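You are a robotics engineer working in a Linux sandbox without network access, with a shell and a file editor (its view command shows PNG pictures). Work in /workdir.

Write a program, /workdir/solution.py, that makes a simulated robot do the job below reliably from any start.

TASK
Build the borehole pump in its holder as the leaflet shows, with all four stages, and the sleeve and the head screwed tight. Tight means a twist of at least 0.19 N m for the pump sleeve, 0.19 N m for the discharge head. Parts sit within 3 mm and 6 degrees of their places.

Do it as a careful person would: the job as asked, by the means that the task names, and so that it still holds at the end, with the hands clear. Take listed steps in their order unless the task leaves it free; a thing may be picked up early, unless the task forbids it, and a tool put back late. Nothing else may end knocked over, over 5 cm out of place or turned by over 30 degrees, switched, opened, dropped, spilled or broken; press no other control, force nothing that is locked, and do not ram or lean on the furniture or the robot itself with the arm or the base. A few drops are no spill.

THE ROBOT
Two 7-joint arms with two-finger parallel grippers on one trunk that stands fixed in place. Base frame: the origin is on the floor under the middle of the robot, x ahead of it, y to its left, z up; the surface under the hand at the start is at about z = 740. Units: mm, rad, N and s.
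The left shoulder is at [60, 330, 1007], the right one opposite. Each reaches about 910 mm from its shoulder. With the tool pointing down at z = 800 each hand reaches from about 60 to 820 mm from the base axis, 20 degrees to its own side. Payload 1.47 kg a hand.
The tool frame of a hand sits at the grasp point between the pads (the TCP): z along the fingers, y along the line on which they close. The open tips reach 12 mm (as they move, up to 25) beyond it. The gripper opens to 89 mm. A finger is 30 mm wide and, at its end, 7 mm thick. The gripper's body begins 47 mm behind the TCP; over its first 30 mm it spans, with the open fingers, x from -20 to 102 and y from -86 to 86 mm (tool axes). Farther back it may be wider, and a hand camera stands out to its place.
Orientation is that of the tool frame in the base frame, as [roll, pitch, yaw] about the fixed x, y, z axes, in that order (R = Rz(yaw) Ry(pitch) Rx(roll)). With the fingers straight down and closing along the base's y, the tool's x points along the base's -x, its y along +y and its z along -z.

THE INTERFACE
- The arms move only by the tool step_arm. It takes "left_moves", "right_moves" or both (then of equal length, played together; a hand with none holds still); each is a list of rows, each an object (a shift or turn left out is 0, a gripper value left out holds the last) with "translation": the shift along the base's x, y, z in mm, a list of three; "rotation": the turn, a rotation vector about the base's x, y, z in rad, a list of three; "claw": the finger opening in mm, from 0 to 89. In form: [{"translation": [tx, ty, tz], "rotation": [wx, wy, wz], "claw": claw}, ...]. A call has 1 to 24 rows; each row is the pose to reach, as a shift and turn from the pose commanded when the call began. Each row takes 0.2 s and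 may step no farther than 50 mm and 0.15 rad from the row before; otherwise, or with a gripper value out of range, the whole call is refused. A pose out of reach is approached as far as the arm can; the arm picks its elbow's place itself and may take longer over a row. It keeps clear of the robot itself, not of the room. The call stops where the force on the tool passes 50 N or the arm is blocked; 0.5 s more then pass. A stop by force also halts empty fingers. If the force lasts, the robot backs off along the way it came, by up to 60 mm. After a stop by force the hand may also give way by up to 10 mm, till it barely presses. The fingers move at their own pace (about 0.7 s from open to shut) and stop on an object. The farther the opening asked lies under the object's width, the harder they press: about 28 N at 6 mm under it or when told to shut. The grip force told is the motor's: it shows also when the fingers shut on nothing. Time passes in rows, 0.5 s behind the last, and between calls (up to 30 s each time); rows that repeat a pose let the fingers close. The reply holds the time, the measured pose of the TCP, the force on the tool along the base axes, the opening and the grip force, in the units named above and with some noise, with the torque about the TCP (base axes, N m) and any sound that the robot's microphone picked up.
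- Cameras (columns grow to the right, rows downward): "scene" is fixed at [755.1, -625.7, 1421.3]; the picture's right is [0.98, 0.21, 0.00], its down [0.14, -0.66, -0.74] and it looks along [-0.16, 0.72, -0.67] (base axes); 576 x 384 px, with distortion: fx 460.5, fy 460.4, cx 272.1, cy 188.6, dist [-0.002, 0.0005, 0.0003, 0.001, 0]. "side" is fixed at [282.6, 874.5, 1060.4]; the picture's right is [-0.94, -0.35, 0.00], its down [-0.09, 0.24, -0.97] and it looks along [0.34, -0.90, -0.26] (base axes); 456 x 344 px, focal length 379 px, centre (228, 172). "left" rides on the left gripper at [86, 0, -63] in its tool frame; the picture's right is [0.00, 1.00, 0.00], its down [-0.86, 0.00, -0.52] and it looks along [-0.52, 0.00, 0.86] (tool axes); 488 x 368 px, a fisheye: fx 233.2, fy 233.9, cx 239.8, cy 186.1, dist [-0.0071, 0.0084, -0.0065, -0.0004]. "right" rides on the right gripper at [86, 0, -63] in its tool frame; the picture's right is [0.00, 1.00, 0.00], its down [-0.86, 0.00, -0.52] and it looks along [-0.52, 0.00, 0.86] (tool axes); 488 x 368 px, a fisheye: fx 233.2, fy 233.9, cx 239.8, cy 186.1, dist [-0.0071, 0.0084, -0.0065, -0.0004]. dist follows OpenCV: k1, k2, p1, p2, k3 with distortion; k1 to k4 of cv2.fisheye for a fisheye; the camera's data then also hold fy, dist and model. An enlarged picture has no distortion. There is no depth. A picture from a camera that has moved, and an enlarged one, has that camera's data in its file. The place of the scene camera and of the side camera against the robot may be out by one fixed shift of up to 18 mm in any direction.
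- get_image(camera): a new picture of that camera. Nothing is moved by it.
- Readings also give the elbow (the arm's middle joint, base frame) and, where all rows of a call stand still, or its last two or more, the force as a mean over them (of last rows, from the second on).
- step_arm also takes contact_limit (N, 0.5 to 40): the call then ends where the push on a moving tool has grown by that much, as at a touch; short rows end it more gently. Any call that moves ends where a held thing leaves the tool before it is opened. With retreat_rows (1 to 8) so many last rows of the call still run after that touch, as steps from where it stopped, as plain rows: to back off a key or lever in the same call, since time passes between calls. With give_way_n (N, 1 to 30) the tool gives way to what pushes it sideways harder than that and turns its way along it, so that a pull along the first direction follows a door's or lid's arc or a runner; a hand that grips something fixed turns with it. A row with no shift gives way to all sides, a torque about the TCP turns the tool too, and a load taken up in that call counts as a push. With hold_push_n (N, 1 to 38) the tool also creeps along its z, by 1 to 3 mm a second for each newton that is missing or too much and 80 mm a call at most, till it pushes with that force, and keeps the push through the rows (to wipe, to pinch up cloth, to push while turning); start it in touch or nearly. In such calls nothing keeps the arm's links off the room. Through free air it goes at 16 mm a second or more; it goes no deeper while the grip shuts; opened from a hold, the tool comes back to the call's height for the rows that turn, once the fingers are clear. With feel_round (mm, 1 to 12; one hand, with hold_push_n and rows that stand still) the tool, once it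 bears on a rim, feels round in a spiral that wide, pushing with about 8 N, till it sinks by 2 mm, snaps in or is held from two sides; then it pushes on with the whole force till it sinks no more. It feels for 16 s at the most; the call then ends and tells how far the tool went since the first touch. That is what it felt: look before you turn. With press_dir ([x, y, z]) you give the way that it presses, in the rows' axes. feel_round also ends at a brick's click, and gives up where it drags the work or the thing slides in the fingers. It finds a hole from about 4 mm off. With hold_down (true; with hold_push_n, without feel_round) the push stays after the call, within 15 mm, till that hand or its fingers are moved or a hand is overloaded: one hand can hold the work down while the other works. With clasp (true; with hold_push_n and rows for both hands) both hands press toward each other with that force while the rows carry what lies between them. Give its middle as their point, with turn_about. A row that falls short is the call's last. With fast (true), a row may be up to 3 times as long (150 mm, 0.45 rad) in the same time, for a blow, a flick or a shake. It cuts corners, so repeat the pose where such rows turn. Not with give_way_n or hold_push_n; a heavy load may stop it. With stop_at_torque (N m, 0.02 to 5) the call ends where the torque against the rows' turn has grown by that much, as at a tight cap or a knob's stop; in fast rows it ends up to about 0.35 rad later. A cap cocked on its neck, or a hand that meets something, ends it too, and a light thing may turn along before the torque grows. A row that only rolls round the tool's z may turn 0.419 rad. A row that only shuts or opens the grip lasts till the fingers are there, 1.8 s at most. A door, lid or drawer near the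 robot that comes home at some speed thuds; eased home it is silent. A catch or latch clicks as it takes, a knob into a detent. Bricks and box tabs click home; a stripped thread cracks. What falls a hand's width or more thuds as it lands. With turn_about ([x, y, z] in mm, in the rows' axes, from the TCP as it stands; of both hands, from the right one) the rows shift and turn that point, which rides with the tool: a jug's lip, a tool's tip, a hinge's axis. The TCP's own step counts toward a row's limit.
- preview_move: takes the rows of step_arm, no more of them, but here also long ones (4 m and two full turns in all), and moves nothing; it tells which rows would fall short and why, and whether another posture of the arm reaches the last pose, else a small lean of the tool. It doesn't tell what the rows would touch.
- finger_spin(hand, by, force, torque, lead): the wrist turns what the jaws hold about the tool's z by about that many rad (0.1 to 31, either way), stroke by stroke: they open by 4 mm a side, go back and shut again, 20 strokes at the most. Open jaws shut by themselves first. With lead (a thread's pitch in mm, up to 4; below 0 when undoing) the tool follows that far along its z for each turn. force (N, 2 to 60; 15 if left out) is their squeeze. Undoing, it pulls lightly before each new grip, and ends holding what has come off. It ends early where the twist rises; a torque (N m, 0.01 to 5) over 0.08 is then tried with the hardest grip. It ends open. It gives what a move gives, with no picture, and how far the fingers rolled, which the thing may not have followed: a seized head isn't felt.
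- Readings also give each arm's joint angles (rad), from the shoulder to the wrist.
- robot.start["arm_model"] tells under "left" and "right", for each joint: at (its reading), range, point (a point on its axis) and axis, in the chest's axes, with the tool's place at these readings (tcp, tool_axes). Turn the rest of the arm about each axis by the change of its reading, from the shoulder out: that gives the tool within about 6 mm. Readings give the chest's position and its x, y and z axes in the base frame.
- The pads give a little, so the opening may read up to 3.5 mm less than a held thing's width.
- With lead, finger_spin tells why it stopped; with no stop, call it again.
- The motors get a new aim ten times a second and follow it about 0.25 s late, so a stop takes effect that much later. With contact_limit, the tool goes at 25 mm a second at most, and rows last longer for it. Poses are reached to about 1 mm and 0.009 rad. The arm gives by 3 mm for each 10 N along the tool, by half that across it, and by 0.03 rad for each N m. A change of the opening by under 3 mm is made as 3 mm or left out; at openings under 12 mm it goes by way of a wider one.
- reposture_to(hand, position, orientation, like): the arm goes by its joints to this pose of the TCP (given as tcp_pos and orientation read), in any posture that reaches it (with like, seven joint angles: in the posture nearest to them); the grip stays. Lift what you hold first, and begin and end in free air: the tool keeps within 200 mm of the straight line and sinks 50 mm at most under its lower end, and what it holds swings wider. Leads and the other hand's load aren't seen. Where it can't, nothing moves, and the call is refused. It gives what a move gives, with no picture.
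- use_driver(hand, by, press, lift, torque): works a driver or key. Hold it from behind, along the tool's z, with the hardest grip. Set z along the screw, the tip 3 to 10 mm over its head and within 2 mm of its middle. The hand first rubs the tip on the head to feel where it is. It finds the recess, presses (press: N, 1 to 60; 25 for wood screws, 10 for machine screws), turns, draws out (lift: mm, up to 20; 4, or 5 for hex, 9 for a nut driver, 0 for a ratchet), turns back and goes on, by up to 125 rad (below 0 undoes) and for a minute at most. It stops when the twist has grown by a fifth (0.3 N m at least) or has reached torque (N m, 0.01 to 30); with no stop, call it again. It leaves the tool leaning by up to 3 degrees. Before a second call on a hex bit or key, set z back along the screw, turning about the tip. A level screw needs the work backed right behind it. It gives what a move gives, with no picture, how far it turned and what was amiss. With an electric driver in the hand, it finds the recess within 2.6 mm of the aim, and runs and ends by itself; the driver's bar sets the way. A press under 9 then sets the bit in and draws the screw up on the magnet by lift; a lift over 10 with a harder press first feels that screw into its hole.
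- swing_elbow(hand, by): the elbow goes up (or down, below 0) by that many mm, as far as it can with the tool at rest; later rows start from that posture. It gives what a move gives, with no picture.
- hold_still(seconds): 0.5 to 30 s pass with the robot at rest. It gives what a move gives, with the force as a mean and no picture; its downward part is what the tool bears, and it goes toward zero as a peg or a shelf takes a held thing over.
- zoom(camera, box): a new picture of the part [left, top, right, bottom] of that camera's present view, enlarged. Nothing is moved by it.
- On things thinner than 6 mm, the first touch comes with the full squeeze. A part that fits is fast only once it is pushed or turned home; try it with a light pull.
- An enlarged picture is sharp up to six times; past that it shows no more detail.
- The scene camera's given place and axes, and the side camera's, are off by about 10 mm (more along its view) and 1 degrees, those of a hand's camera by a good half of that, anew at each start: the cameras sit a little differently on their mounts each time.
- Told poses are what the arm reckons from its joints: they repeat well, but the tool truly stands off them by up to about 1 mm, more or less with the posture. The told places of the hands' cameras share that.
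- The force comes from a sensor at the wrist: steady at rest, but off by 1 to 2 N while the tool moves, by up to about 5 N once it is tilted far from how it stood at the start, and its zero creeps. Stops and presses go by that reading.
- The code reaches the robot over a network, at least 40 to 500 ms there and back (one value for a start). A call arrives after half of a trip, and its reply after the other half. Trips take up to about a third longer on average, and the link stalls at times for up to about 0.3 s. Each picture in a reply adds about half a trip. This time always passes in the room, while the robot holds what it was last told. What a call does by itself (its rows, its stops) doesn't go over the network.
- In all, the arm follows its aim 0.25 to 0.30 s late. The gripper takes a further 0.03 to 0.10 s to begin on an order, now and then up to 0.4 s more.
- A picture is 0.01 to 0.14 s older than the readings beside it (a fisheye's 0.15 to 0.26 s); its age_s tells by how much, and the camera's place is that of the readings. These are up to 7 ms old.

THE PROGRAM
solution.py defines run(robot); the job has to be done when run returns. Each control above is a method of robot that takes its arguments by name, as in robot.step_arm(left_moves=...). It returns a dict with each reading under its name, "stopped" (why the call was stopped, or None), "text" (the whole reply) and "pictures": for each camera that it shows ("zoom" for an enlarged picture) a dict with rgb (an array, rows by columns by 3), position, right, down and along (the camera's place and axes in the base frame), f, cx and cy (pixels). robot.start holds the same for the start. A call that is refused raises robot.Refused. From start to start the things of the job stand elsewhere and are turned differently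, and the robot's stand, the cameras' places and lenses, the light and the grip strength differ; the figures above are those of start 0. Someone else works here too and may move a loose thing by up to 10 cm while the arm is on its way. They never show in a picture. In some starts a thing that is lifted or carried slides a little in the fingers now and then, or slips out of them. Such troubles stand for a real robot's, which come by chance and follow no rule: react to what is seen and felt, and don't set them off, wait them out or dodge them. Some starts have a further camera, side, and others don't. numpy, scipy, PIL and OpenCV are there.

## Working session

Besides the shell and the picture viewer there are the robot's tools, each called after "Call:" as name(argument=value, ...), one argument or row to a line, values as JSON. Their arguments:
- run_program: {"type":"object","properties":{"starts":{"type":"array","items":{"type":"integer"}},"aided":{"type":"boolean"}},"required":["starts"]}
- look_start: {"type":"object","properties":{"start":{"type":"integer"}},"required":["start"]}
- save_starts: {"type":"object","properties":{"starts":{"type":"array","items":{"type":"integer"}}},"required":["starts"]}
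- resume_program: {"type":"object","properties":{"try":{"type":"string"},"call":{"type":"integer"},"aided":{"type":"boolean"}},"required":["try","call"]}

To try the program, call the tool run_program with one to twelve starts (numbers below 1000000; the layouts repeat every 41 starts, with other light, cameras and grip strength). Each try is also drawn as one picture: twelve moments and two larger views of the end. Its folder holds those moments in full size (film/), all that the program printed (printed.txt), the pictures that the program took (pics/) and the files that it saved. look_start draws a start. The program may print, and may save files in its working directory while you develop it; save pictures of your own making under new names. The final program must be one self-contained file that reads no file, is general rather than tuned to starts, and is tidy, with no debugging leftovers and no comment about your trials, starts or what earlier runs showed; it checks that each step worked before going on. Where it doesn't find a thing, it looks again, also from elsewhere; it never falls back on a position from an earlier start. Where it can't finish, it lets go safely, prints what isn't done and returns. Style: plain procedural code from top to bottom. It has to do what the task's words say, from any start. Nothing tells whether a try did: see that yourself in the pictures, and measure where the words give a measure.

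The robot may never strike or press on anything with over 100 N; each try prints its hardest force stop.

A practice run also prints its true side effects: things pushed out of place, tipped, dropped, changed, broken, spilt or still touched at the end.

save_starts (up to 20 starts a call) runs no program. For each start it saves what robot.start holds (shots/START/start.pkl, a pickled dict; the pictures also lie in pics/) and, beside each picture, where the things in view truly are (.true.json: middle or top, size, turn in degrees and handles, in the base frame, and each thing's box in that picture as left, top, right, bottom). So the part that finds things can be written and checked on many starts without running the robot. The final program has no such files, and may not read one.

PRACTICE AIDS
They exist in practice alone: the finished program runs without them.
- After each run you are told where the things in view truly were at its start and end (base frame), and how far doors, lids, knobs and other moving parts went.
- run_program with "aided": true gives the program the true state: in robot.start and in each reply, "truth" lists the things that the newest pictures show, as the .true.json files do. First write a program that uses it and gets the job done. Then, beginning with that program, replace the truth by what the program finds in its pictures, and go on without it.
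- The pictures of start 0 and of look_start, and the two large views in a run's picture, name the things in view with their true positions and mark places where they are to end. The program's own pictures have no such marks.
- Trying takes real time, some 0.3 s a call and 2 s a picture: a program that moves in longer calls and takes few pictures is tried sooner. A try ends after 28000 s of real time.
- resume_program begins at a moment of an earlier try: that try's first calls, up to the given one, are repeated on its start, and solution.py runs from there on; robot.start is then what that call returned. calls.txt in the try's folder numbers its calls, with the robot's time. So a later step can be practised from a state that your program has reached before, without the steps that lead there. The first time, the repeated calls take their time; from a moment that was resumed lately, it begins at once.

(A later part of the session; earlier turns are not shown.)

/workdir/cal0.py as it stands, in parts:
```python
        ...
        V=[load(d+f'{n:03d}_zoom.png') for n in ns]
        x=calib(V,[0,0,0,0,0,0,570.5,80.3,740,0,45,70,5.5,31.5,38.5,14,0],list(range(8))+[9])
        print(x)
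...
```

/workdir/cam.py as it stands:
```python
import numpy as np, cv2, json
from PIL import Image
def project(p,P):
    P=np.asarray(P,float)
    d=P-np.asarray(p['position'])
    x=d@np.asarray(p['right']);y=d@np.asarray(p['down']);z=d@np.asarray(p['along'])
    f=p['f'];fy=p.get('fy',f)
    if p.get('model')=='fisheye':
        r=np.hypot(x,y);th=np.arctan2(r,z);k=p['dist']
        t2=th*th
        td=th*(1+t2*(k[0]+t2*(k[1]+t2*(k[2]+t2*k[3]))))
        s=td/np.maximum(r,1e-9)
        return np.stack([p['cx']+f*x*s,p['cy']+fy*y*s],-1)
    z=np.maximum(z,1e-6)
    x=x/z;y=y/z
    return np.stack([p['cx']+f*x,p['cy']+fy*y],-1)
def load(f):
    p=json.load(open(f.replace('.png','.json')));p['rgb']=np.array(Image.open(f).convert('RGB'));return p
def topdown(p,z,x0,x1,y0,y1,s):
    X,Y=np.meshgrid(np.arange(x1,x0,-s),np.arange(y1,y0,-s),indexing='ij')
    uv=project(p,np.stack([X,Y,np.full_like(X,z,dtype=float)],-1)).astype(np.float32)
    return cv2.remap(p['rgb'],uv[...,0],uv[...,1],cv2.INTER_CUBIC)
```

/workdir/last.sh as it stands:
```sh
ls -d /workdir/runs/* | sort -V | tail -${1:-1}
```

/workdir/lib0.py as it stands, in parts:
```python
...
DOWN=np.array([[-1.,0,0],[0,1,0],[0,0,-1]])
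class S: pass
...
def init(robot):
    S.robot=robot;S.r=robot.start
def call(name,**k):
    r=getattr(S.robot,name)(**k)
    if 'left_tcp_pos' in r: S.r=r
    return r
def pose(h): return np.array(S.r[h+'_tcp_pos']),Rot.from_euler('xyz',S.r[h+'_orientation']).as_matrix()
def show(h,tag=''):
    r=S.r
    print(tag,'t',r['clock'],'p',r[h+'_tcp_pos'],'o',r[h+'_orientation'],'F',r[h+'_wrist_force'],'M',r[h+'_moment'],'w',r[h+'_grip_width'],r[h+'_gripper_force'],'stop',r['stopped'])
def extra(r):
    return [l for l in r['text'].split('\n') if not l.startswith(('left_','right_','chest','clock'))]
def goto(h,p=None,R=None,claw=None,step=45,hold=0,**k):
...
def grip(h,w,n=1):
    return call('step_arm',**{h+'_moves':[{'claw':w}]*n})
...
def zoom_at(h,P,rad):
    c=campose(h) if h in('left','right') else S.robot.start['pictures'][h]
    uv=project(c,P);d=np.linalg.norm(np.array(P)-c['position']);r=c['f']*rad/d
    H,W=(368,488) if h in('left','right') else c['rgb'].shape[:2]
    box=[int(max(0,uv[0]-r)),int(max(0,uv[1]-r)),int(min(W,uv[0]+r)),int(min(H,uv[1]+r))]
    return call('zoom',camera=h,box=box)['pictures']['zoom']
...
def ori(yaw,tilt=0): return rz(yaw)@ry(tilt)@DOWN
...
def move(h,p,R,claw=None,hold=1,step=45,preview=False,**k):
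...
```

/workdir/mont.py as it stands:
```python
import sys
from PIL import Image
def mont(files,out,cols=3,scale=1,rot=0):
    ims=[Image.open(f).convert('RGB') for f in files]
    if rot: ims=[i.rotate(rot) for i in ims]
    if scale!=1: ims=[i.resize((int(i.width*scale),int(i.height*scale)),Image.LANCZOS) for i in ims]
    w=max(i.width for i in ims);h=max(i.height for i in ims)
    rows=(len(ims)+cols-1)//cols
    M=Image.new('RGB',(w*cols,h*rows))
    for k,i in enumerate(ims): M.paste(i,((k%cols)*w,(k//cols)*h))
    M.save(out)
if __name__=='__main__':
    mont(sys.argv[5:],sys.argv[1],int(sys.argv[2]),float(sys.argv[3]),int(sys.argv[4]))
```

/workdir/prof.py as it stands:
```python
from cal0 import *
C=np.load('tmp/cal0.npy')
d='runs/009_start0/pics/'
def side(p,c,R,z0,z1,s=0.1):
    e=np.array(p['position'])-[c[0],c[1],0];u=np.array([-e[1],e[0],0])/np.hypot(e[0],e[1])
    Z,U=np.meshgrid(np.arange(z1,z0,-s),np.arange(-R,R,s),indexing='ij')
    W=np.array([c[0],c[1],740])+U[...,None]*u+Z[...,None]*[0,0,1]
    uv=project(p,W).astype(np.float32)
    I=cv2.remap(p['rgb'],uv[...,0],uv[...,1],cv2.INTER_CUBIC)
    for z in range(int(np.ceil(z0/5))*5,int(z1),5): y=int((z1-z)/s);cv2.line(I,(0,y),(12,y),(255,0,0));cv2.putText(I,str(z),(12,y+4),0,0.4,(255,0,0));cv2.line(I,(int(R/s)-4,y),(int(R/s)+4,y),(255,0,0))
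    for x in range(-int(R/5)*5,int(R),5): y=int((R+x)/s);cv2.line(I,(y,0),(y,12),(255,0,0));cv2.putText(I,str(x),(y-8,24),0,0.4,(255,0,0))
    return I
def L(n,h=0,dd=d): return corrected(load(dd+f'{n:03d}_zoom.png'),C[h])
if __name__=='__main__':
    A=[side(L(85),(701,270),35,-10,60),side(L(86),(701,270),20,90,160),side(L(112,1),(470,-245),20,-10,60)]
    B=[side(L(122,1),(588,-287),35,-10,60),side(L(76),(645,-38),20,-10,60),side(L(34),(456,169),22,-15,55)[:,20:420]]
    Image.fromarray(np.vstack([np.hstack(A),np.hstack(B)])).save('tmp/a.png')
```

View /workdir/tmp/a.png

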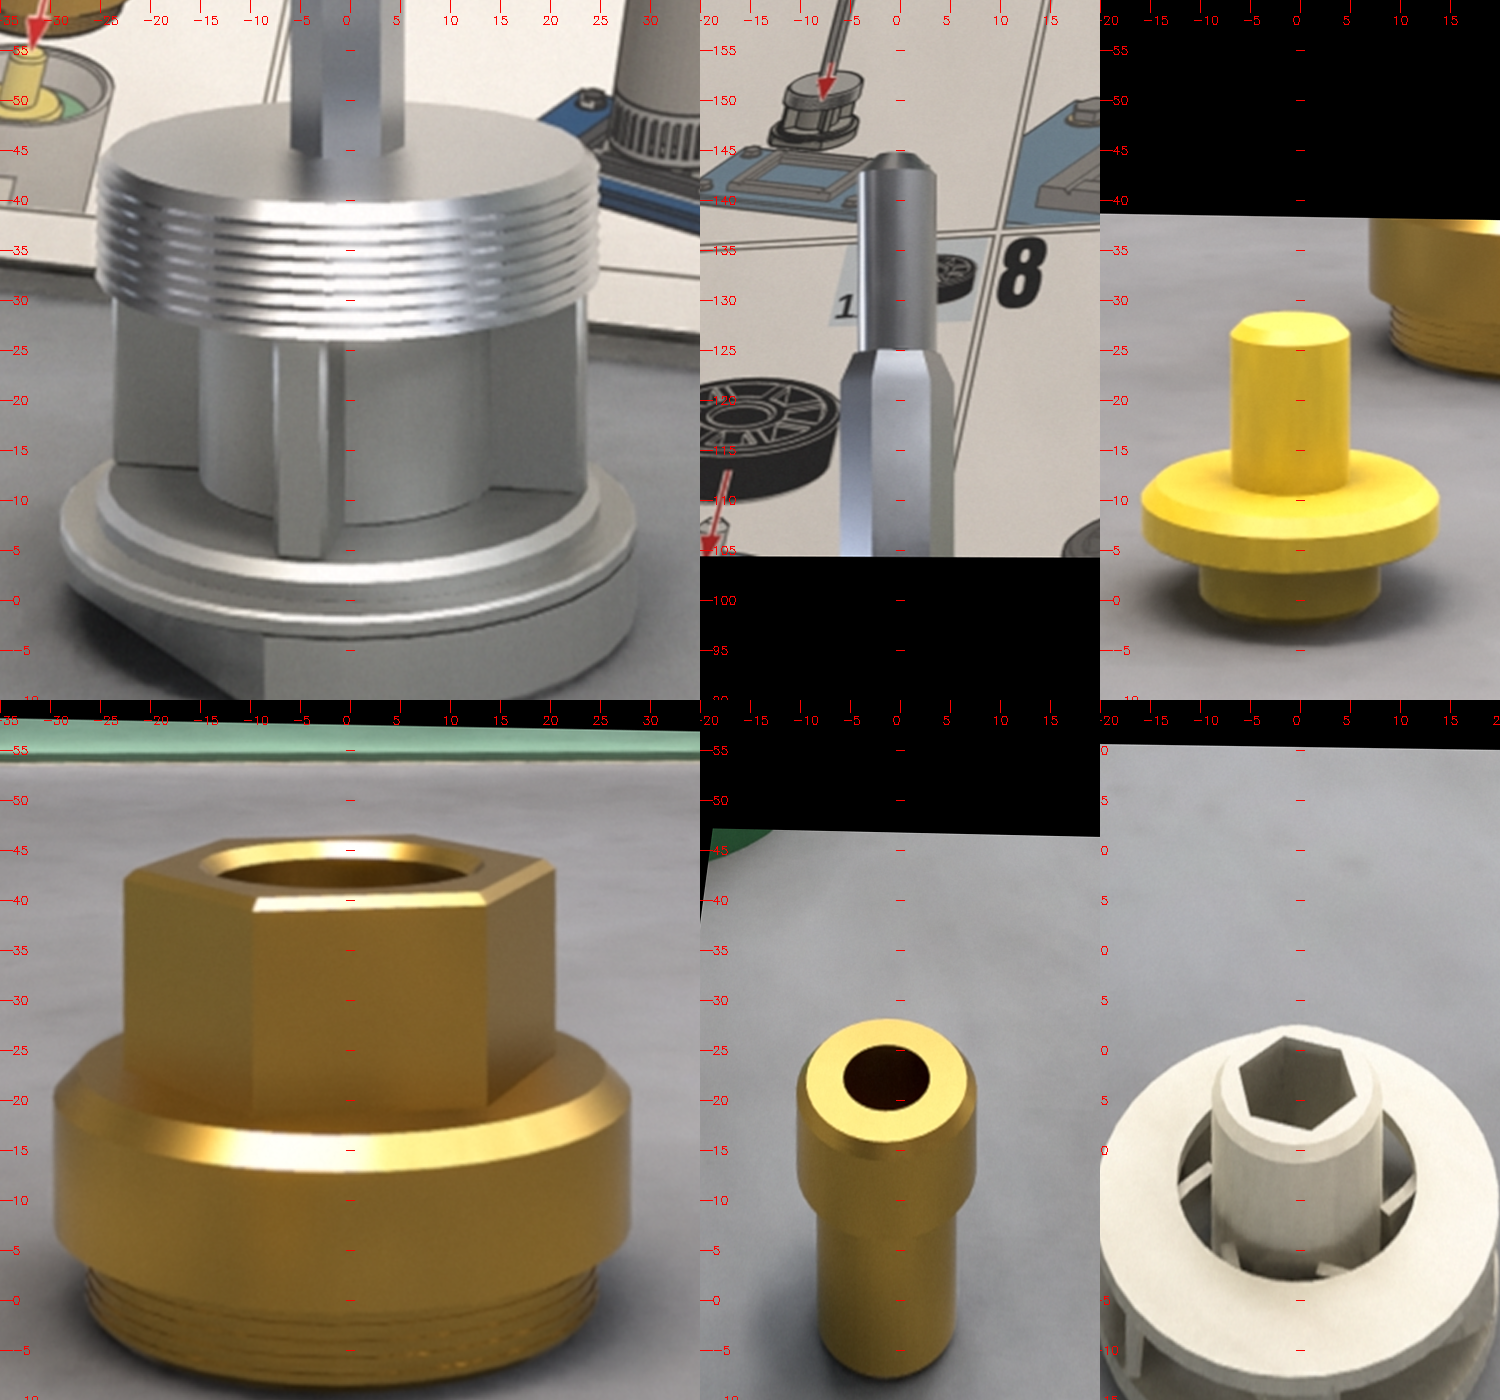

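```bash
cd /workdir; sed -i 's/0,45,70,5.5,31.5,38.5,14,0\]/0,45,70,7.3,31.5,38.5,15.5,0]/' cal0.py; python3 cal0.py
cat > t1.py <<'E'
from prof import *
def top(p,c,z,R,s,yaw=None,rings=()):
    I=topdown(p,740+z,c[0]-R,c[0]+R,c[1]-R,c[1]+R,s).copy();m=int(R/s)
    cv2.drawMarker(I,(m,m),(255,0,0),0,10)
    for r in rings:
        for a in np.arange(0,6.28,0.26): cv2.circle(I,(int(m+r/s*np.cos(a)),int(m+r/s*np.sin(a))),1,(255,0,0),-1)
    if yaw is not None:
        a=np.radians(yaw);cv2.line(I,(m,m),(int(m-m*np.sin(a)),int(m-m*np.cos(a))),(255,0,0))
    return I
d6='runs/006_start0/pics/'
A=[top(L(25,0,d6),(701,270),46,30,.12,64,[25]),top(L(2,0,d6),(456,169),19,30,.12,44,[8.5]),top(L(9,0,d6),(547,211),16,30,.12,155,[25,7]),top(L(36,1,d6),(438,-147),20,30,.12,-41,[25,9])]
B=[top(L(81),(701,270),0,40,.16,64,[29]),top(L(58,1,d6),(686,-134),18,30,.12,7,[25,10,15]),top(L(65,1,d6),(574,-56),24,30,.12,None,[29,26]),top(L(51,1,d6),(588,-287),44,30,.12,-83,[12])]
Image.fromarray(np.vstack([np.hstack(A),np.hstack(B)])).save('tmp/a.png')
E
python3 t1.py
```

```text
[0.1894 0.2379 0.1899 0.0832 0.1901 0.1395 0.1779 0.1484]
[ -4.3227   3.0812  -6.5713  -0.0042   0.0024   0.0011 570.565   79.9664 740.      -0.0006  45.      70.       7.3     31.5     38.5     15.5      0.    ]
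[0.1045 0.1381 0.0747 0.0703 0.1151 0.1459 0.1574 0.1221]
[ -4.6703   3.3832  -6.0196  -0.0029   0.0039   0.0004 570.5567  80.0082 740.       0.0008  44.814   69.6141   7.3     31.5184  38.5975  15.4864   0.    ]
[0.2671 0.1743 0.132  0.1057 0.1451]
[  1.3936  -2.0819   3.9413   0.0043  -0.0029   0.0211 570.5277  81.5104 740.       0.006   45.      70.       7.3     31.5     38.5     15.5      0.    ]
[0.1981 0.0675 0.0595 0.0775 0.1299]
[  1.8647  -0.9373   4.5623   0.0084  -0.005    0.0217 570.4954  81.4959 740.       0.0049  44.8697  69.7494   7.3     31.5179  38.6027  15.8325   0.    ]
```

View /workdir/tmp/a.png

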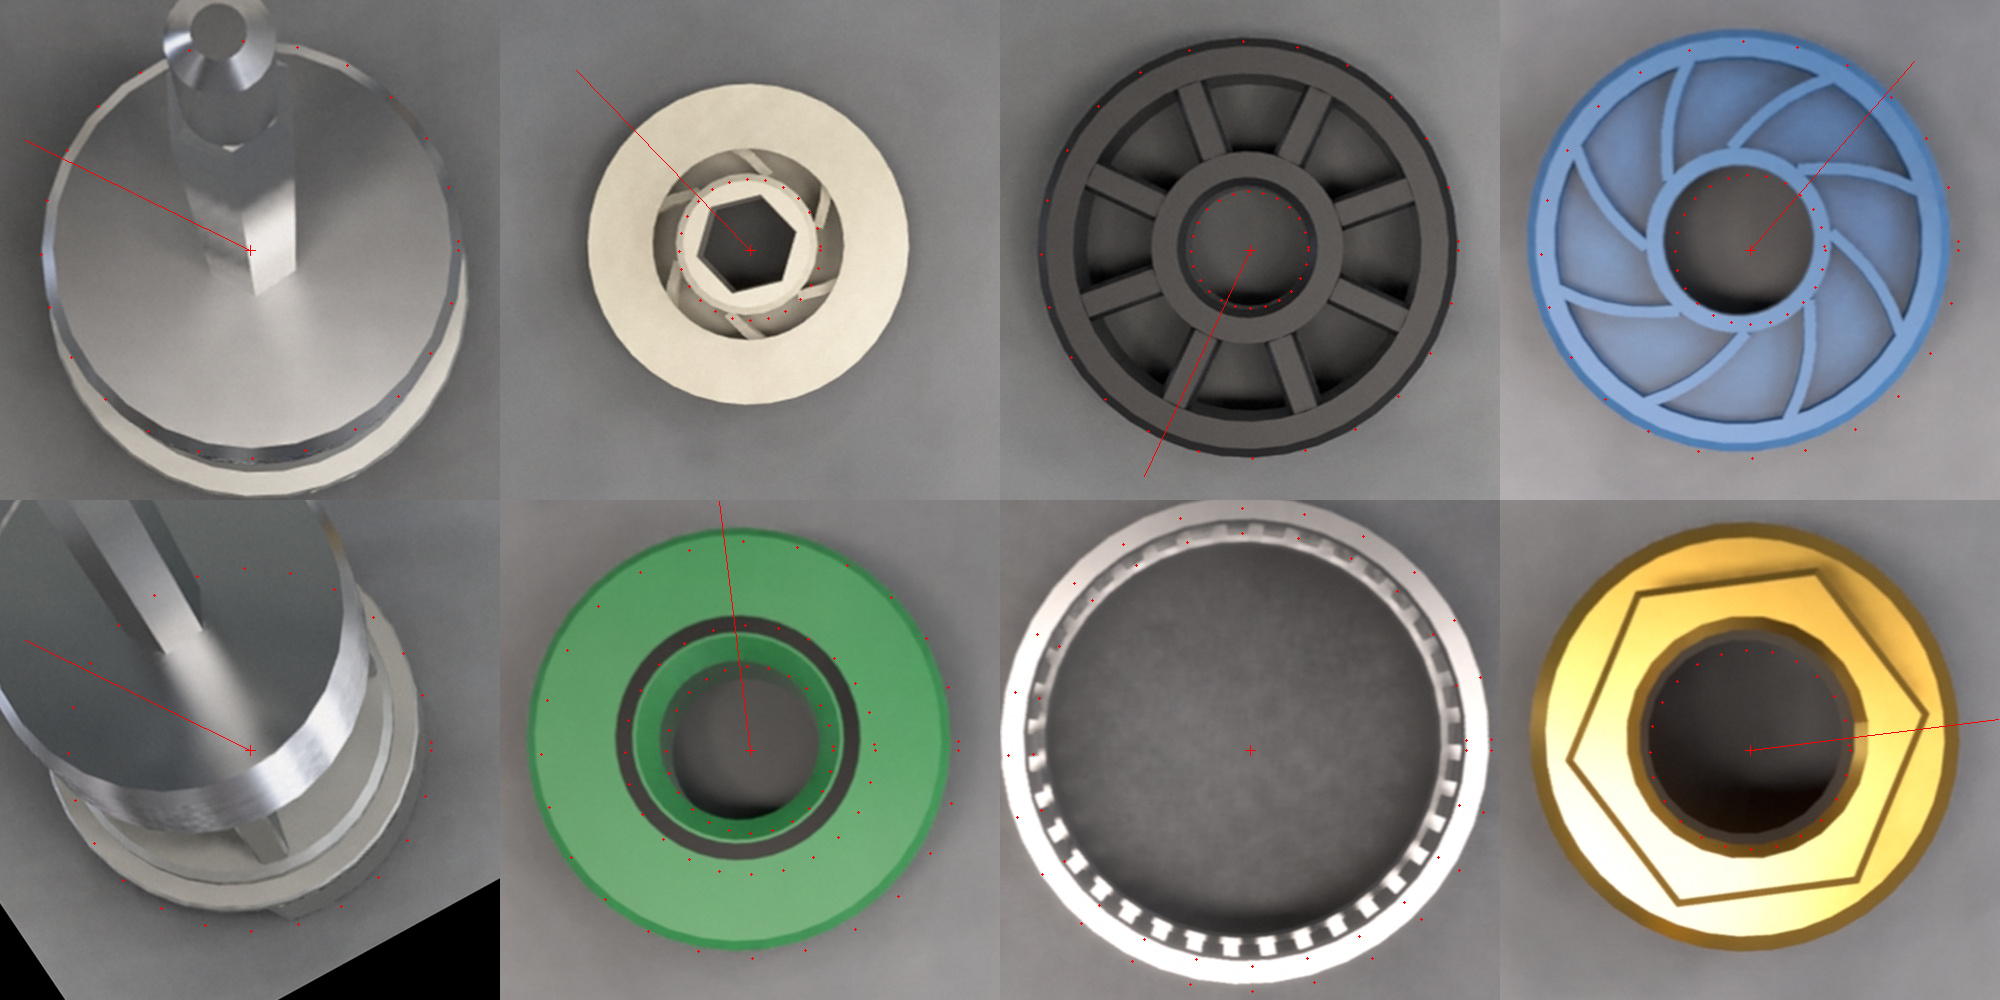

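```bash
cd /workdir; cat >> lib0.py <<'E'
def tip(w): return -30.04+np.sqrt(55**2-(w/2-9.03)**2)
def truth(name,near=None):
    T=[t for t in S.r['truth'] if name in t['name']]
    if near is not None: T.sort(key=lambda t:np.hypot(t['centre'][0]-near[0],t['centre'][1]-near[1]))
    return T[0] if T else None
def tshow(name,near=None):
    t=truth(name,near); print('   T',name,t and (t['centre'],t['yaw'],t['tilt'],t['foot_top_z']))
def settle(h,p,R):
    for i in range(2):
        p0,R0=pose(h)
        if np.linalg.norm(p-p0)<0.25 and Rot.from_matrix(R@R0.T).magnitude()<0.003: break
        goto(h,p,R,hold=1)
def pick(h,xy,z,w,yaw,tilt=0,up=960):
    R=ori(yaw,tilt);p=np.array([xy[0],xy[1],z],float)
    move(h,[xy[0],xy[1],max(z+80,900)],R,claw=min(89,w+16))
    move(h,p+[0,0,25],R)
    r=goto(h,p,R,contact_limit=8);settle(h,p,R);show(h,'down')
    grip(h,max(0,w-8),2);show(h,'grip')
    q=pose(h)[0]
    move(h,[xy[0],xy[1],up],R);show(h,'up')
    return q
def lower(h,dz,lim,tag=''):
    r=goto(h,pose(h)[0]-[0,0,dz],step=5,contact_limit=lim);show(h,'lower'+tag);print(extra(r));return r
E
cat > e.py <<'E'
def run(robot):
    init(robot)
    goto('right',[350,-350,1020],DOWN)
    H=np.array([570.55,80.0]);h='left'
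    move(h,[600,250,960],ori(np.radians(64)))
    move(h,[701,270,940],ori(np.radians(64)))
    q=pick(h,(701,270),845,10,np.radians(64),up=900)
    call('get_image',camera=h);tshow('body')
    R=ori(np.pi/2)
    move(h,[*H,900],R);move(h,[*H,870],R);settle(h,np.array([*H,870]),R);show(h)
    lower(h,25,6);call('get_image',camera=h);tshow('body')
    grip(h,30);move(h,[*H,960],R);call('get_image',camera=h);tshow('body')
    # screen
    q=pick(h,(574,-56),740+tip(58)+14,58,0.3)
    zoom_at(h,pose(h)[0]-[0,0,20],45);tshow('screen')
    R=ori(0.3);move(h,[*H,960],R);move(h,[*H,880],R);settle(h,np.array([*H,880]),R)
    lower(h,45,4);call('get_image',camera=h);tshow('screen');tshow('body')
    move(h,pose(h)[0]+[0,0,2],R);r=grip(h,70,3);print(extra(r));call('get_image',camera=h);tshow('screen');tshow('body')
    move(h,[*H,960],R)
    # impeller
    q=pick(h,(456,169),740+tip(40)+1.5,40,np.radians(44))
    zoom_at(h,pose(h)[0]-[0,0,15],35);tshow('impeller',(456,169))
    R=ori(np.radians(30));move(h,[*H,960],R);move(h,[*H,930],R);settle(h,np.array([*H,930]),R)
    zoom_at(h,pose(h)[0]-[0,0,30],45)
    lower(h,80,4);zoom_at(h,pose(h)[0]-[0,0,30],55);tshow('impeller',H);tshow('body')
    r=grip(h,52,3);print(extra(r));call('get_image',camera=h);tshow('impeller',H);tshow('body')
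    move(h,[*H,960],R)
    # diffuser
    q=pick(h,(437,-4),740+tip(50)+10,50,0.3)
    zoom_at(h,pose(h)[0]-[0,0,20],40);tshow('diffuser',(437,-4))
    R=ori(0.3);move(h,[*H,960],R);move(h,[*H,935],R);settle(h,np.array([*H,935]),R)
    lower(h,85,4);zoom_at(h,pose(h)[0]-[0,0,40],55);tshow('diffuser',H);tshow('body')
    r=grip(h,62,3);print(extra(r));call('get_image',camera=h);tshow('diffuser',H);tshow('body')
    move(h,[*H,960],R)
    zoom_at(h,[*H,800],55)
E
cat lib0.py e.py > solution.py
```

```text
(no output)
```

Call:
run_program(
  starts=[0],
  aided=true,
)

```text
start 0: the program ran to its end; ended at 107 s after 74 calls; force stops 0; side effects: none; picture: runs/010_start0/film.png
truly, at the start (base frame, mm): inlet body middle [701.0, 270.0, 813.0], turned 64.0 degrees; inlet screen middle [574.0, -56.0, 752.0], turned 141.0 degrees; stage impeller middle [376.0, 201.0, 749.0], turned 68.0 degrees; stage diffuser middle [437.0, -4.0, 750.0], turned 56.0 degrees; stage impeller middle [456.0, 169.0, 749.0], turned 44.0 degrees; stage diffuser middle [564.0, -151.0, 750.0], turned 159.0 degrees; stage impeller middle [542.0, 386.0, 749.0], turned -54.0 degrees; stage diffuser middle [438.0, -147.0, 750.0], turned -41.0 degrees; stage impeller middle [680.0, 414.0, 749.0], turned -106.0 degrees; stage diffuser middle [708.0, 6.0, 750.0], turned -106.0 degrees; bearing spider middle [547.0, 211.0, 748.0], turned 155.0 degrees; flanged shaft bush middle [645.0, -38.0, 752.0], turned -169.0 degrees; valve seat middle [686.0, -134.0, 749.0], turned 7.0 degrees; valve poppet middle [470.0, -245.0, 754.0], turned 154.0 degrees; pump sleeve middle [871.0, -116.0, 769.0], turned 19.0 degrees; discharge head middle [588.0, -287.0, 762.0], turned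 -83.0 degrees
truly, at the end (base frame, mm): inlet body middle [570.0, 80.0, 821.0], turned 90.0 degrees; inlet screen middle [571.0, 80.0, 770.0], turned 141.0 degrees; stage impeller middle [376.0, 201.0, 749.0], turned 68.0 degrees; stage diffuser middle [570.0, 80.0, 804.0], turned 52.0 degrees; stage impeller middle [570.0, 80.0, 803.0], turned 30.0 degrees; stage diffuser middle [564.0, -151.0, 750.0], turned 159.0 degrees; stage impeller middle [542.0, 386.0, 749.0], turned -54.0 degrees; stage diffuser middle [438.0, -147.0, 750.0], turned -41.0 degrees; stage impeller middle [680.0, 414.0, 749.0], turned -106.0 degrees; stage diffuser middle [708.0, 6.0, 750.0], turned -106.0 degrees; bearing spider middle [547.0, 211.0, 748.0], turned 155.0 degrees; flanged shaft bush middle [645.0, -38.0, 752.0], turned -169.0 degrees; valve seat middle [686.0, -134.0, 749.0], turned 7.0 degrees; valve poppet middle [470.0, -245.0, 754.0], turned 154.0 degrees; pump sleeve middle [871.0, -116.0, 769.0], turned 19.0 degrees; discharge head middle [588.0, -287.0, 762.0], turned -83.0 degrees
 as much as was asked; the commanded pose now lies on the row's line, as far along as the tool got
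["left joints allow a turn about the tool's z of: [1.396, -5.061]", "stopped in row 9 (left hand): the force on the tool changed by as much as was asked; the commanded pose now lies on the row's line, as far along as the tool got"]
   T screen ([571.0, 79.0, 825.0], 141.0, 0, [813.0, 837.0])
   T body ([570.0, 80.0, 821.0], 90.0, 0, [748.0, 894.0])
["left joints allow a turn about the tool's z of: [1.222, -5.061]"]
   T screen ([571.0, 80.0, 770.0], 141.0, 0, [758.0, 782.0])
   T body ([570.0, 80.0, 821.0], 90.0, 0, [748.0, 894.0])
down t 62.0 p [456.3, 169.3, 765.3] o [-3.136, -0.006, -2.367] F [-0.3, -0.3, 0.3] M [0.05, -0.04, 0.0] w 56.4 0.1 stop None
grip t 64.1 p [456.2, 169.3, 765.3] o [-3.136, -0.006, -2.367] F [-0.1, -0.3, 0.4] M [0.05, -0.02, 0.0] w 40.0 27.6 stop None
up t 66.1 p [456.3, 168.7, 960.5] o [3.14, 0.0, -2.374] F [-0.1, -0.2, 0.1] M [0.02, -0.03, 0.01] w 40.0 27.1 stop None
   T impeller ([457.0, 169.0, 945.0], 43.0, 1, [935.0, 954.0])
lower t 76.4 p [569.8, 80.2, 849.7] o [3.138, -0.003, -2.618] F [0.5, -0.3, -0.2] M [-0.03, -0.01, 0.01] w 40.0 27.5 stop None
["left joints allow a turn about the tool's z of: [1.571, -4.887]"]
   T impeller ([570.0, 80.0, 834.0], 29.0, 1, [824.0, 843.0])
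   T body ([570.0, 80.0, 821.0], 90.0, 0, [748.0, 894.0])
["left joints allow a turn about the tool's z of: [1.571, -4.887]"]
   T impeller ([570.0, 80.0, 803.0], 30.0, 0, [794.0, 813.0])
   T body ([570.0, 80.0, 821.0], 90.0, 0, [748.0, 894.0])
down t 88.1 p [437.2, -4.6, 772.6] o [3.135, 0.005, -2.838] F [-0.3, 0.0, 0.2] M [0.0, -0.06, 0.0] w 65.7 0.1 stop None
grip t 90.2 p [437.2, -4.6, 772.8] o [3.135, 0.005, -2.838] F [-0.3, 0.0, 0.3] M [0.01, -0.06, 0.01] w 48.9 27.2 stop None
up t 92.3 p [436.7, -4.1, 959.6] o [-3.136, -0.004, -2.845] F [0.1, 0.0, -0.1] M [-0.01, 0.01, 0.01] w 48.9 27.1 stop None
   T diffuser ([437.0, -4.0, 937.0], 55.0, 1, [927.0, 948.0])
lower t 102.4 p [570.5, 80.2, 849.1] o [-3.142, 0.0, -2.841] F [0.1, -0.1, 0.0] M [0.02, 0.0, 0.01] w 48.9 27.1 stop None
["left joints allow a turn about the tool's z of: [1.396, -5.061]"]
   T diffuser ([571.0, 80.0, 827.0], 55.0, 1, [816.0, 837.0])
   T body ([570.0, 80.0, 821.0], 90.0, 0, [748.0, 894.0])
["left joints allow a turn about the tool's z of: [1.396, -5.061]"]
   T diffuser ([570.0, 80.0, 804.0], 52.0, 0, [794.0, 814.0])
   T body ([570.0, 80.0, 821.0], 90.0, 0, [748.0, 894.0])
```

```bash
cd /workdir; d=$(sh last.sh); head -n 22 $d/printed.txt;  ls $d/pics/*.png | xargs -n1 basename | tr '\n' ' '; python3 mont.py tmp/a.png 5 0.7 180 $(ls $d/pics/*.png | tail -n +5)
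```

```text
down t 13.0 p [701.6, 269.9, 845.2] o [3.139, -0.002, -2.023] F [0.1, 0.1, 0.0] M [-0.02, 0.01, 0.0] w 25.6 0.1 stop None
grip t 14.4 p [701.4, 270.0, 845.1] o [3.139, -0.002, -2.023] F [-0.6, 0.3, -0.1] M [-0.02, -0.01, 0.0] w 9.9 22.4 stop None
up t 15.8 p [701.0, 269.7, 900.6] o [3.139, -0.004, -2.023] F [-0.2, 0.1, -4.3] M [-0.02, -0.03, 0.01] w 9.9 22.4 stop None
   T body ([701.0, 270.0, 868.0], 64.0, 0, [795.0, 942.0])
 t 22.2 p [570.4, 79.4, 870.2] o [-3.142, 0.0, -1.575] F [-0.1, 0.1, -4.2] M [-0.02, -0.01, 0.0] w 9.9 22.6 stop None
lower t 24.1 p [570.9, 79.4, 853.0] o [-3.14, 0.0, -1.575] F [0.0, 0.4, -2.6] M [-0.02, 0.0, 0.0] w 9.9 22.6 stop stopped in row 5 (left hand): the force on the tool changed by as much as was asked; the commanded pose now lies on the row's line, as far along as the tool got
["left joints allow a turn about the tool's z of: [2.618, -3.84]", "stopped in row 5 (left hand): the force on the tool changed by as much as was asked; the commanded pose now lies on the row's line, as far along as the tool got"]
   T body ([570.0, 80.0, 821.0], 90.0, 0, [748.0, 894.0])
   T body ([570.0, 80.0, 821.0], 90.0, 0, [748.0, 894.0])
down t 36.9 p [573.9, -56.5, 774.8] o [3.138, 0.004, -2.84] F [-0.1, -0.2, 0.0] M [0.03, -0.02, 0.0] w 74.1 0.1 stop None
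grip t 38.9 p [573.7, -56.4, 774.7] o [-3.136, 0.003, -2.84] F [0.1, -0.1, 0.1] M [0.01, 0.0, 0.0] w 56.8 27.0 stop None
up t 40.3 p [573.7, -55.0, 881.1] o [-3.141, 0.003, -2.838] F [0.4, 0.1, -0.3] M [-0.02, 0.04, 0.0] w 56.8 27.8 stop None
   T screen ([574.0, -55.0, 858.0], 141.0, 0, [846.0, 870.0])
lower t 48.9 p [571.0, 79.8, 847.8] o [3.142, 0.006, -2.836] F [0.6, 0.0, 0.6] M [0.01, 0.02, 0.01] w 56.8 27.5 stop stopped in row 9 (left hand): the force on the tool changed by as much as was asked; the commanded pose now lies on the row's line, as far along as the tool got
["left joints allow a turn about the tool's z of: [1.396, -5.061]", "stopped in row 9 (left hand): the force on the tool changed by as much as was asked; the commanded pose now lies on the row's line, as far along as the tool got"]
   T screen ([571.0, 79.0, 825.0], 141.0, 0, [813.0, 837.0])
   T body ([570.0, 80.0, 821.0], 90.0, 0, [748.0, 894.0])
["left joints allow a turn about the tool's z of: [1.222, -5.061]"]
   T screen ([571.0, 80.0, 770.0], 141.0, 0, [758.0, 782.0])
   T body ([570.0, 80.0, 821.0], 90.0, 0, [748.0, 894.0])
down t 62.0 p [456.3, 169.3, 765.3] o [-3.136, -0.006, -2.367] F [-0.3, -0.3, 0.3] M [0.05, -0.04, 0.0] w 56.4 0.1 stop None
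grip t 64.1 p [456.2, 169.3, 765.3] o [-3.136, -0.006, -2.367] F [-0.1, -0.3, 0.4] M [0.05, -0.02, 0.0] w 40.0 27.6 stop None
000_left.png 000_right.png 000_scene.png 000_side.png 013_left.png 021_left.png 024_left.png 034_zoom.png 042_left.png 045_left.png 057_zoom.png 063_zoom.png 065_zoom.png 068_left.png 079_zoom.png 087_zoom.png 089_left.png 091_zoom.png 
```

View /workdir/tmp/a.png

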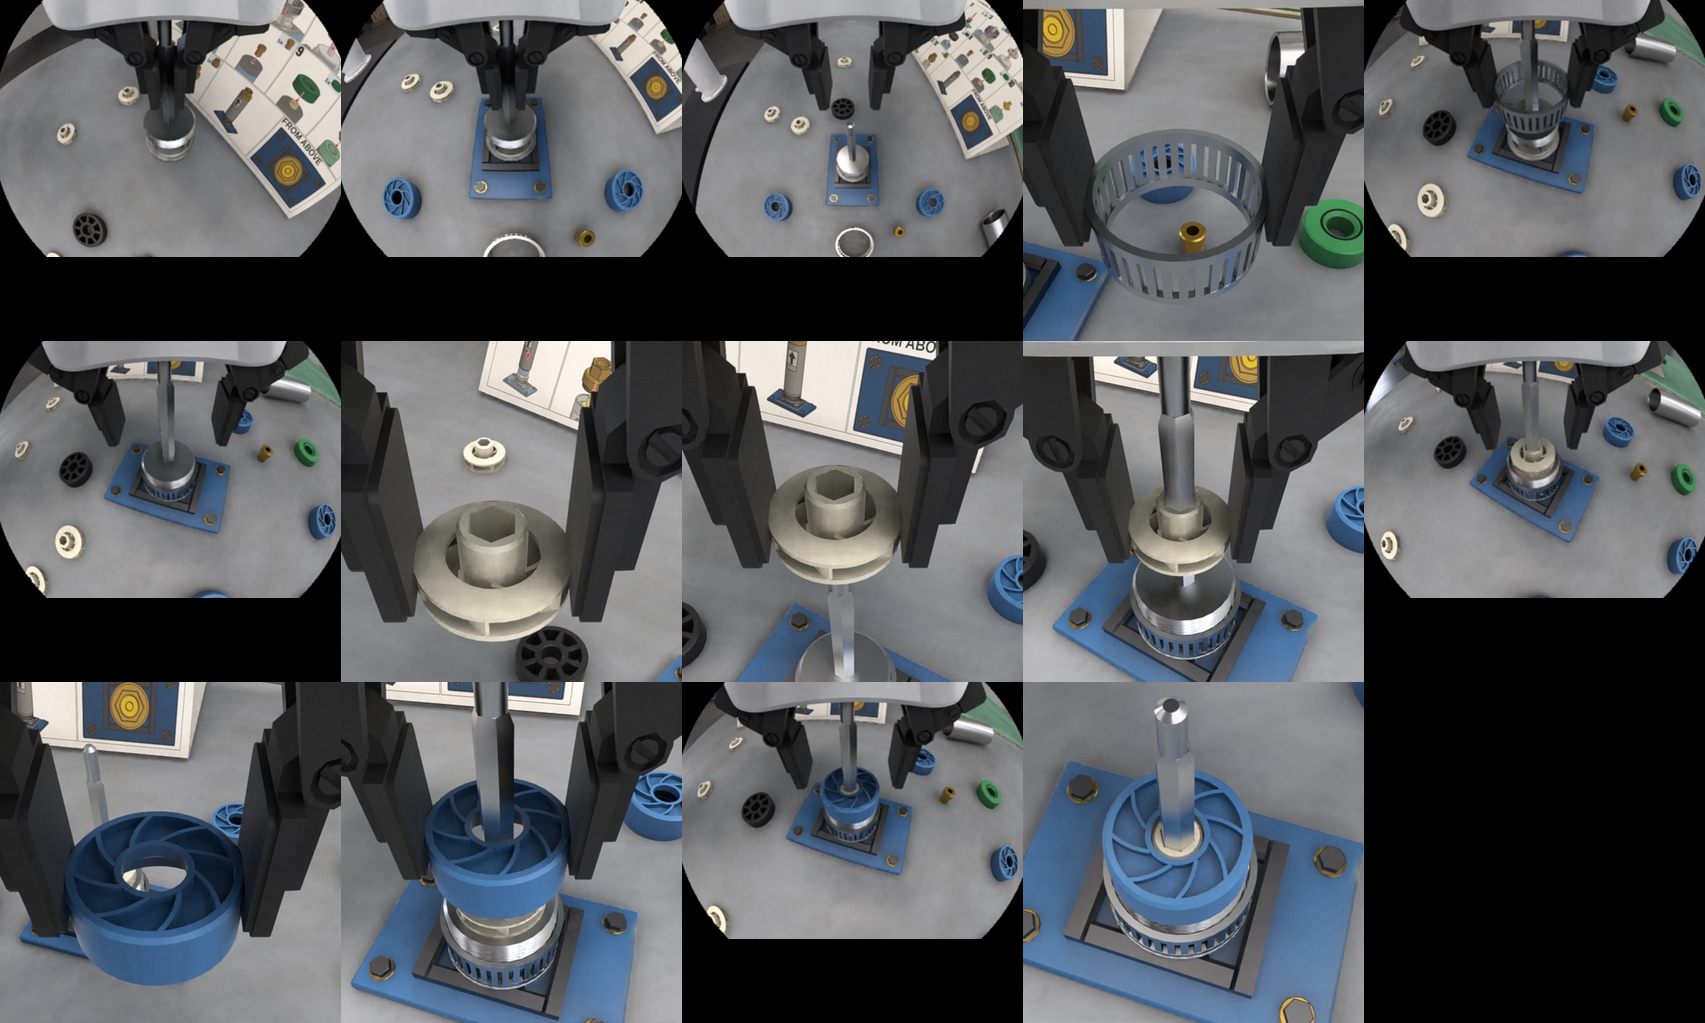

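```bash
cd /workdir; cat > e.py <<'E'
HH={'left':np.array([570.55,80.0]),'right':np.array([570.5,81.5])}
OFF={'left':np.array([0,0]),'right':np.array([0.5,1.2])}
def park(h):
    s=1 if h=='left' else -1
    move(h,[pose(h)[0][0],pose(h)[0][1],1000],pose(h)[1]);move(h,[380,s*380,1020],ori(s*0.8))
def do(h,name,xy,zg,w,yaw,yaw2,seat,top,lim=4):
    H=HH[h]
    q=pick(h,np.array(xy)+OFF[h],740+tip(w)+zg,w,yaw,up=985)
    R=ori(yaw2);dz=q[2]-740
    move(h,[*H,985],R);move(h,[*H,top+dz+6],R);settle(h,np.array([*H,top+dz+6]),R);show(h,'hover')
    zt=max(seat+dz-2,850)
    lower(h,pose(h)[0][2]-zt,lim);zoom_at(h,pose(h)[0]-[0,0,30],55);tshow(name,H)
    r=grip(h,w+12,3);tshow(name,H)
    move(h,[*H,985],R)
def run(robot):
    init(robot)
    r=np.radians
    do('left','impeller',(376,201),1.5,40,r(68),r(30),814,894)
    park('left')
    do('right','diffuser',(564,-151),10,50,-.3,-.3,814,894)
    park('right')
    do('left','impeller',(542,386),1.5,40,r(66),r(30+8),834,894)
    park('left')
    do('right','diffuser',(438,-147),10,50,-.3,-.3,834,894)
    park('right')
    do('left','impeller',(680,414),1.5,40,r(74),r(30),854,894)
    park('left')
    do('right','diffuser',(708,6),10,50,-.3,-.3,854,894)
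    park('right')
    do('left','spider',(547,211),6,50,1.57,.3,874,894)
    do('left','bush',(645,-38),14,18,.3,.3,875,894)
    park('left')
    do('right','seat',(686,-134),8,50,-.3,-.3,890,900)
    do('right','poppet',(470,-245),16,12,-.3,-.3,902,910)
    zoom_at('right',[570,80,900],50)
E
cat lib0.py e.py > solution.py; sed -i 's/print(extra(r))/print(extra(r)[1:])/' solution.py lib0.py
```

```text
(no output)
```

Call:
resume_program(
  try="runs/010_start0",
  call=74,
  aided=true,
)

```text
start 0: the program ran to its end; ended at 386 s after 165 calls; force stops 0; side effects: none; picture: runs/011_start0/film.png
truly, at the start (base frame, mm): inlet body middle [701.0, 270.0, 813.0], turned 64.0 degrees; inlet screen middle [574.0, -56.0, 752.0], turned 141.0 degrees; stage impeller middle [376.0, 201.0, 749.0], turned 68.0 degrees; stage diffuser middle [437.0, -4.0, 750.0], turned 56.0 degrees; stage impeller middle [456.0, 169.0, 749.0], turned 44.0 degrees; stage diffuser middle [564.0, -151.0, 750.0], turned 159.0 degrees; stage impeller middle [542.0, 386.0, 749.0], turned -54.0 degrees; stage diffuser middle [438.0, -147.0, 750.0], turned -41.0 degrees; stage impeller middle [680.0, 414.0, 749.0], turned -106.0 degrees; stage diffuser middle [708.0, 6.0, 750.0], turned -106.0 degrees; bearing spider middle [547.0, 211.0, 748.0], turned 155.0 degrees; flanged shaft bush middle [645.0, -38.0, 752.0], turned -169.0 degrees; valve seat middle [686.0, -134.0, 749.0], turned 7.0 degrees; valve poppet middle [470.0, -245.0, 754.0], turned 154.0 degrees; pump sleeve middle [871.0, -116.0, 769.0], turned 19.0 degrees; discharge head middle [588.0, -287.0, 762.0], turned -83.0 degrees
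truly, at the end (base frame, mm): inlet body middle [570.0, 80.0, 821.0], turned 90.0 degrees; inlet screen middle [571.0, 80.0, 770.0], turned 141.0 degrees; stage impeller middle [571.0, 80.0, 823.0], turned 30.0 degrees; stage diffuser middle [571.0, 79.0, 804.0], turned 53.0 degrees; stage impeller middle [571.0, 80.0, 803.0], turned 30.0 degrees; stage diffuser middle [582.0, -135.0, 750.0], turned -149.0 degrees; stage impeller middle [570.0, 80.0, 842.0], turned -82.0 degrees; stage diffuser middle [570.0, 79.0, 839.0], turned -41.0 degrees; stage impeller middle [570.0, 79.0, 861.0], turned -150.0 degrees; stage diffuser middle [708.0, 6.0, 750.0], turned -106.0 degrees; bearing spider middle [572.0, 80.0, 877.0], turned 83.0 degrees; flanged shaft bush middle [645.0, -38.0, 752.0], turned -169.0 degrees; valve seat middle [571.0, 80.0, 895.0], turned 8.0 degrees; valve poppet middle [572.0, 81.0, 911.0], turned 159.0 degrees; pump sleeve middle [871.0, -116.0, 769.0], turned 19.0 degrees; discharge head middle [588.0, -287.0, 762.0], turned -83.0 degrees
6, -0.01, -0.01] w 50.0 26.9 stop None
lower t 309.9 p [570.3, 80.0, 901.4] o [3.14, 0.007, -2.845] F [-0.1, -0.1, 0.4] M [0.02, -0.02, 0.0] w 50.0 27.3 stop None
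[]
   T spider ([571.0, 80.0, 880.0], 82.0, 1, [872.0, 888.0])
   T spider ([572.0, 80.0, 878.0], 83.0, 7, [866.0, 890.0])
down t 319.5 p [633.5, -12.9, 877.4] o [-3.135, 0.0, -2.831] F [-0.3, -0.3, 0.6] M [0.06, -0.04, 0.0] w 34.0 0.0 stop None
grip t 320.9 p [633.4, -13.0, 876.6] o [-3.135, 0.0, -2.831] F [-0.3, -0.3, 0.5] M [0.05, -0.06, 0.0] w 9.7 0.1 stop None
up t 322.0 p [633.8, -13.2, 877.8] o [-3.135, 0.0, -2.831] F [-0.2, 0.0, 0.6] M [0.01, -0.03, -0.01] w 9.7 0.1 stop None
hover t 327.7 p [570.5, 79.3, 1036.6] o [-3.14, 0.007, -2.848] F [-0.1, -0.2, 0.3] M [0.04, -0.02, -0.01] w 9.7 0.1 stop None
lower t 329.8 p [570.9, 79.5, 1009.7] o [3.141, 0.005, -2.848] F [-0.2, 0.0, 0.2] M [0.02, -0.04, -0.01] w 9.7 0.1 stop None
[]
   T bush ([645.0, -38.0, 752.0], -169.0, 0, [740.0, 764.0])
   T bush ([645.0, -38.0, 752.0], -169.0, 0, [740.0, 764.0])
down t 346.3 p [686.8, -133.1, 770.4] o [-3.138, -0.003, 2.84] F [0.0, 0.1, -0.4] M [-0.01, 0.01, 0.01] w 65.7 0.1 stop None
grip t 348.5 p [686.7, -133.1, 771.1] o [3.136, -0.009, 2.85] F [-0.1, -0.1, -0.3] M [0.01, 0.0, 0.0] w 50.4 27.4 stop None
up t 350.7 p [686.9, -132.7, 985.0] o [3.14, 0.003, 2.842] F [0.0, -0.1, -0.7] M [0.02, 0.0, 0.0] w 50.4 27.1 stop None
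hover t 356.7 p [570.1, 81.2, 937.1] o [-3.14, 0.0, 2.847] F [-0.1, 0.1, -0.8] M [-0.02, -0.01, 0.0] w 50.4 27.7 stop None
lower t 358.3 p [570.1, 80.8, 919.0] o [-3.138, 0.0, 2.847] F [0.0, 0.0, -0.6] M [0.0, 0.01, 0.0] w 50.4 27.7 stop None
[]
   T seat ([570.0, 80.0, 898.0], 7.0, 0, [888.0, 907.0])
   T seat ([571.0, 82.0, 895.0], 8.0, 9, [881.0, 909.0])
down t 370.3 p [469.8, -243.6, 780.6] o [3.138, 0.007, 2.846] F [-0.1, 0.0, -0.4] M [-0.01, 0.0, -0.01] w 28.4 0.0 stop None
grip t 372.0 p [470.0, -243.6, 780.6] o [3.138, 0.007, 2.846] F [-0.1, 0.0, -0.5] M [-0.01, 0.01, 0.0] w 12.0 21.2 stop None
up t 374.0 p [470.2, -244.0, 985.2] o [-3.14, -0.004, 2.845] F [0.1, -0.1, -0.7] M [0.0, 0.02, -0.01] w 11.6 20.4 stop None
hover t 380.5 p [570.3, 81.3, 957.2] o [3.14, -0.004, 2.843] F [0.1, 0.0, -0.5] M [0.0, 0.02, 0.0] w 11.6 21.9 stop None
lower t 382.2 p [570.6, 81.0, 940.4] o [3.14, -0.004, 2.843] F [-0.1, 0.1, -0.5] M [0.0, -0.03, 0.0] w 11.6 21.3 stop None
[]
   T poppet ([571.0, 80.0, 913.0], 155.0, 0, [899.0, 928.0])
   T poppet ([572.0, 81.0, 911.0], 159.0, 8, [894.0, 927.0])
```

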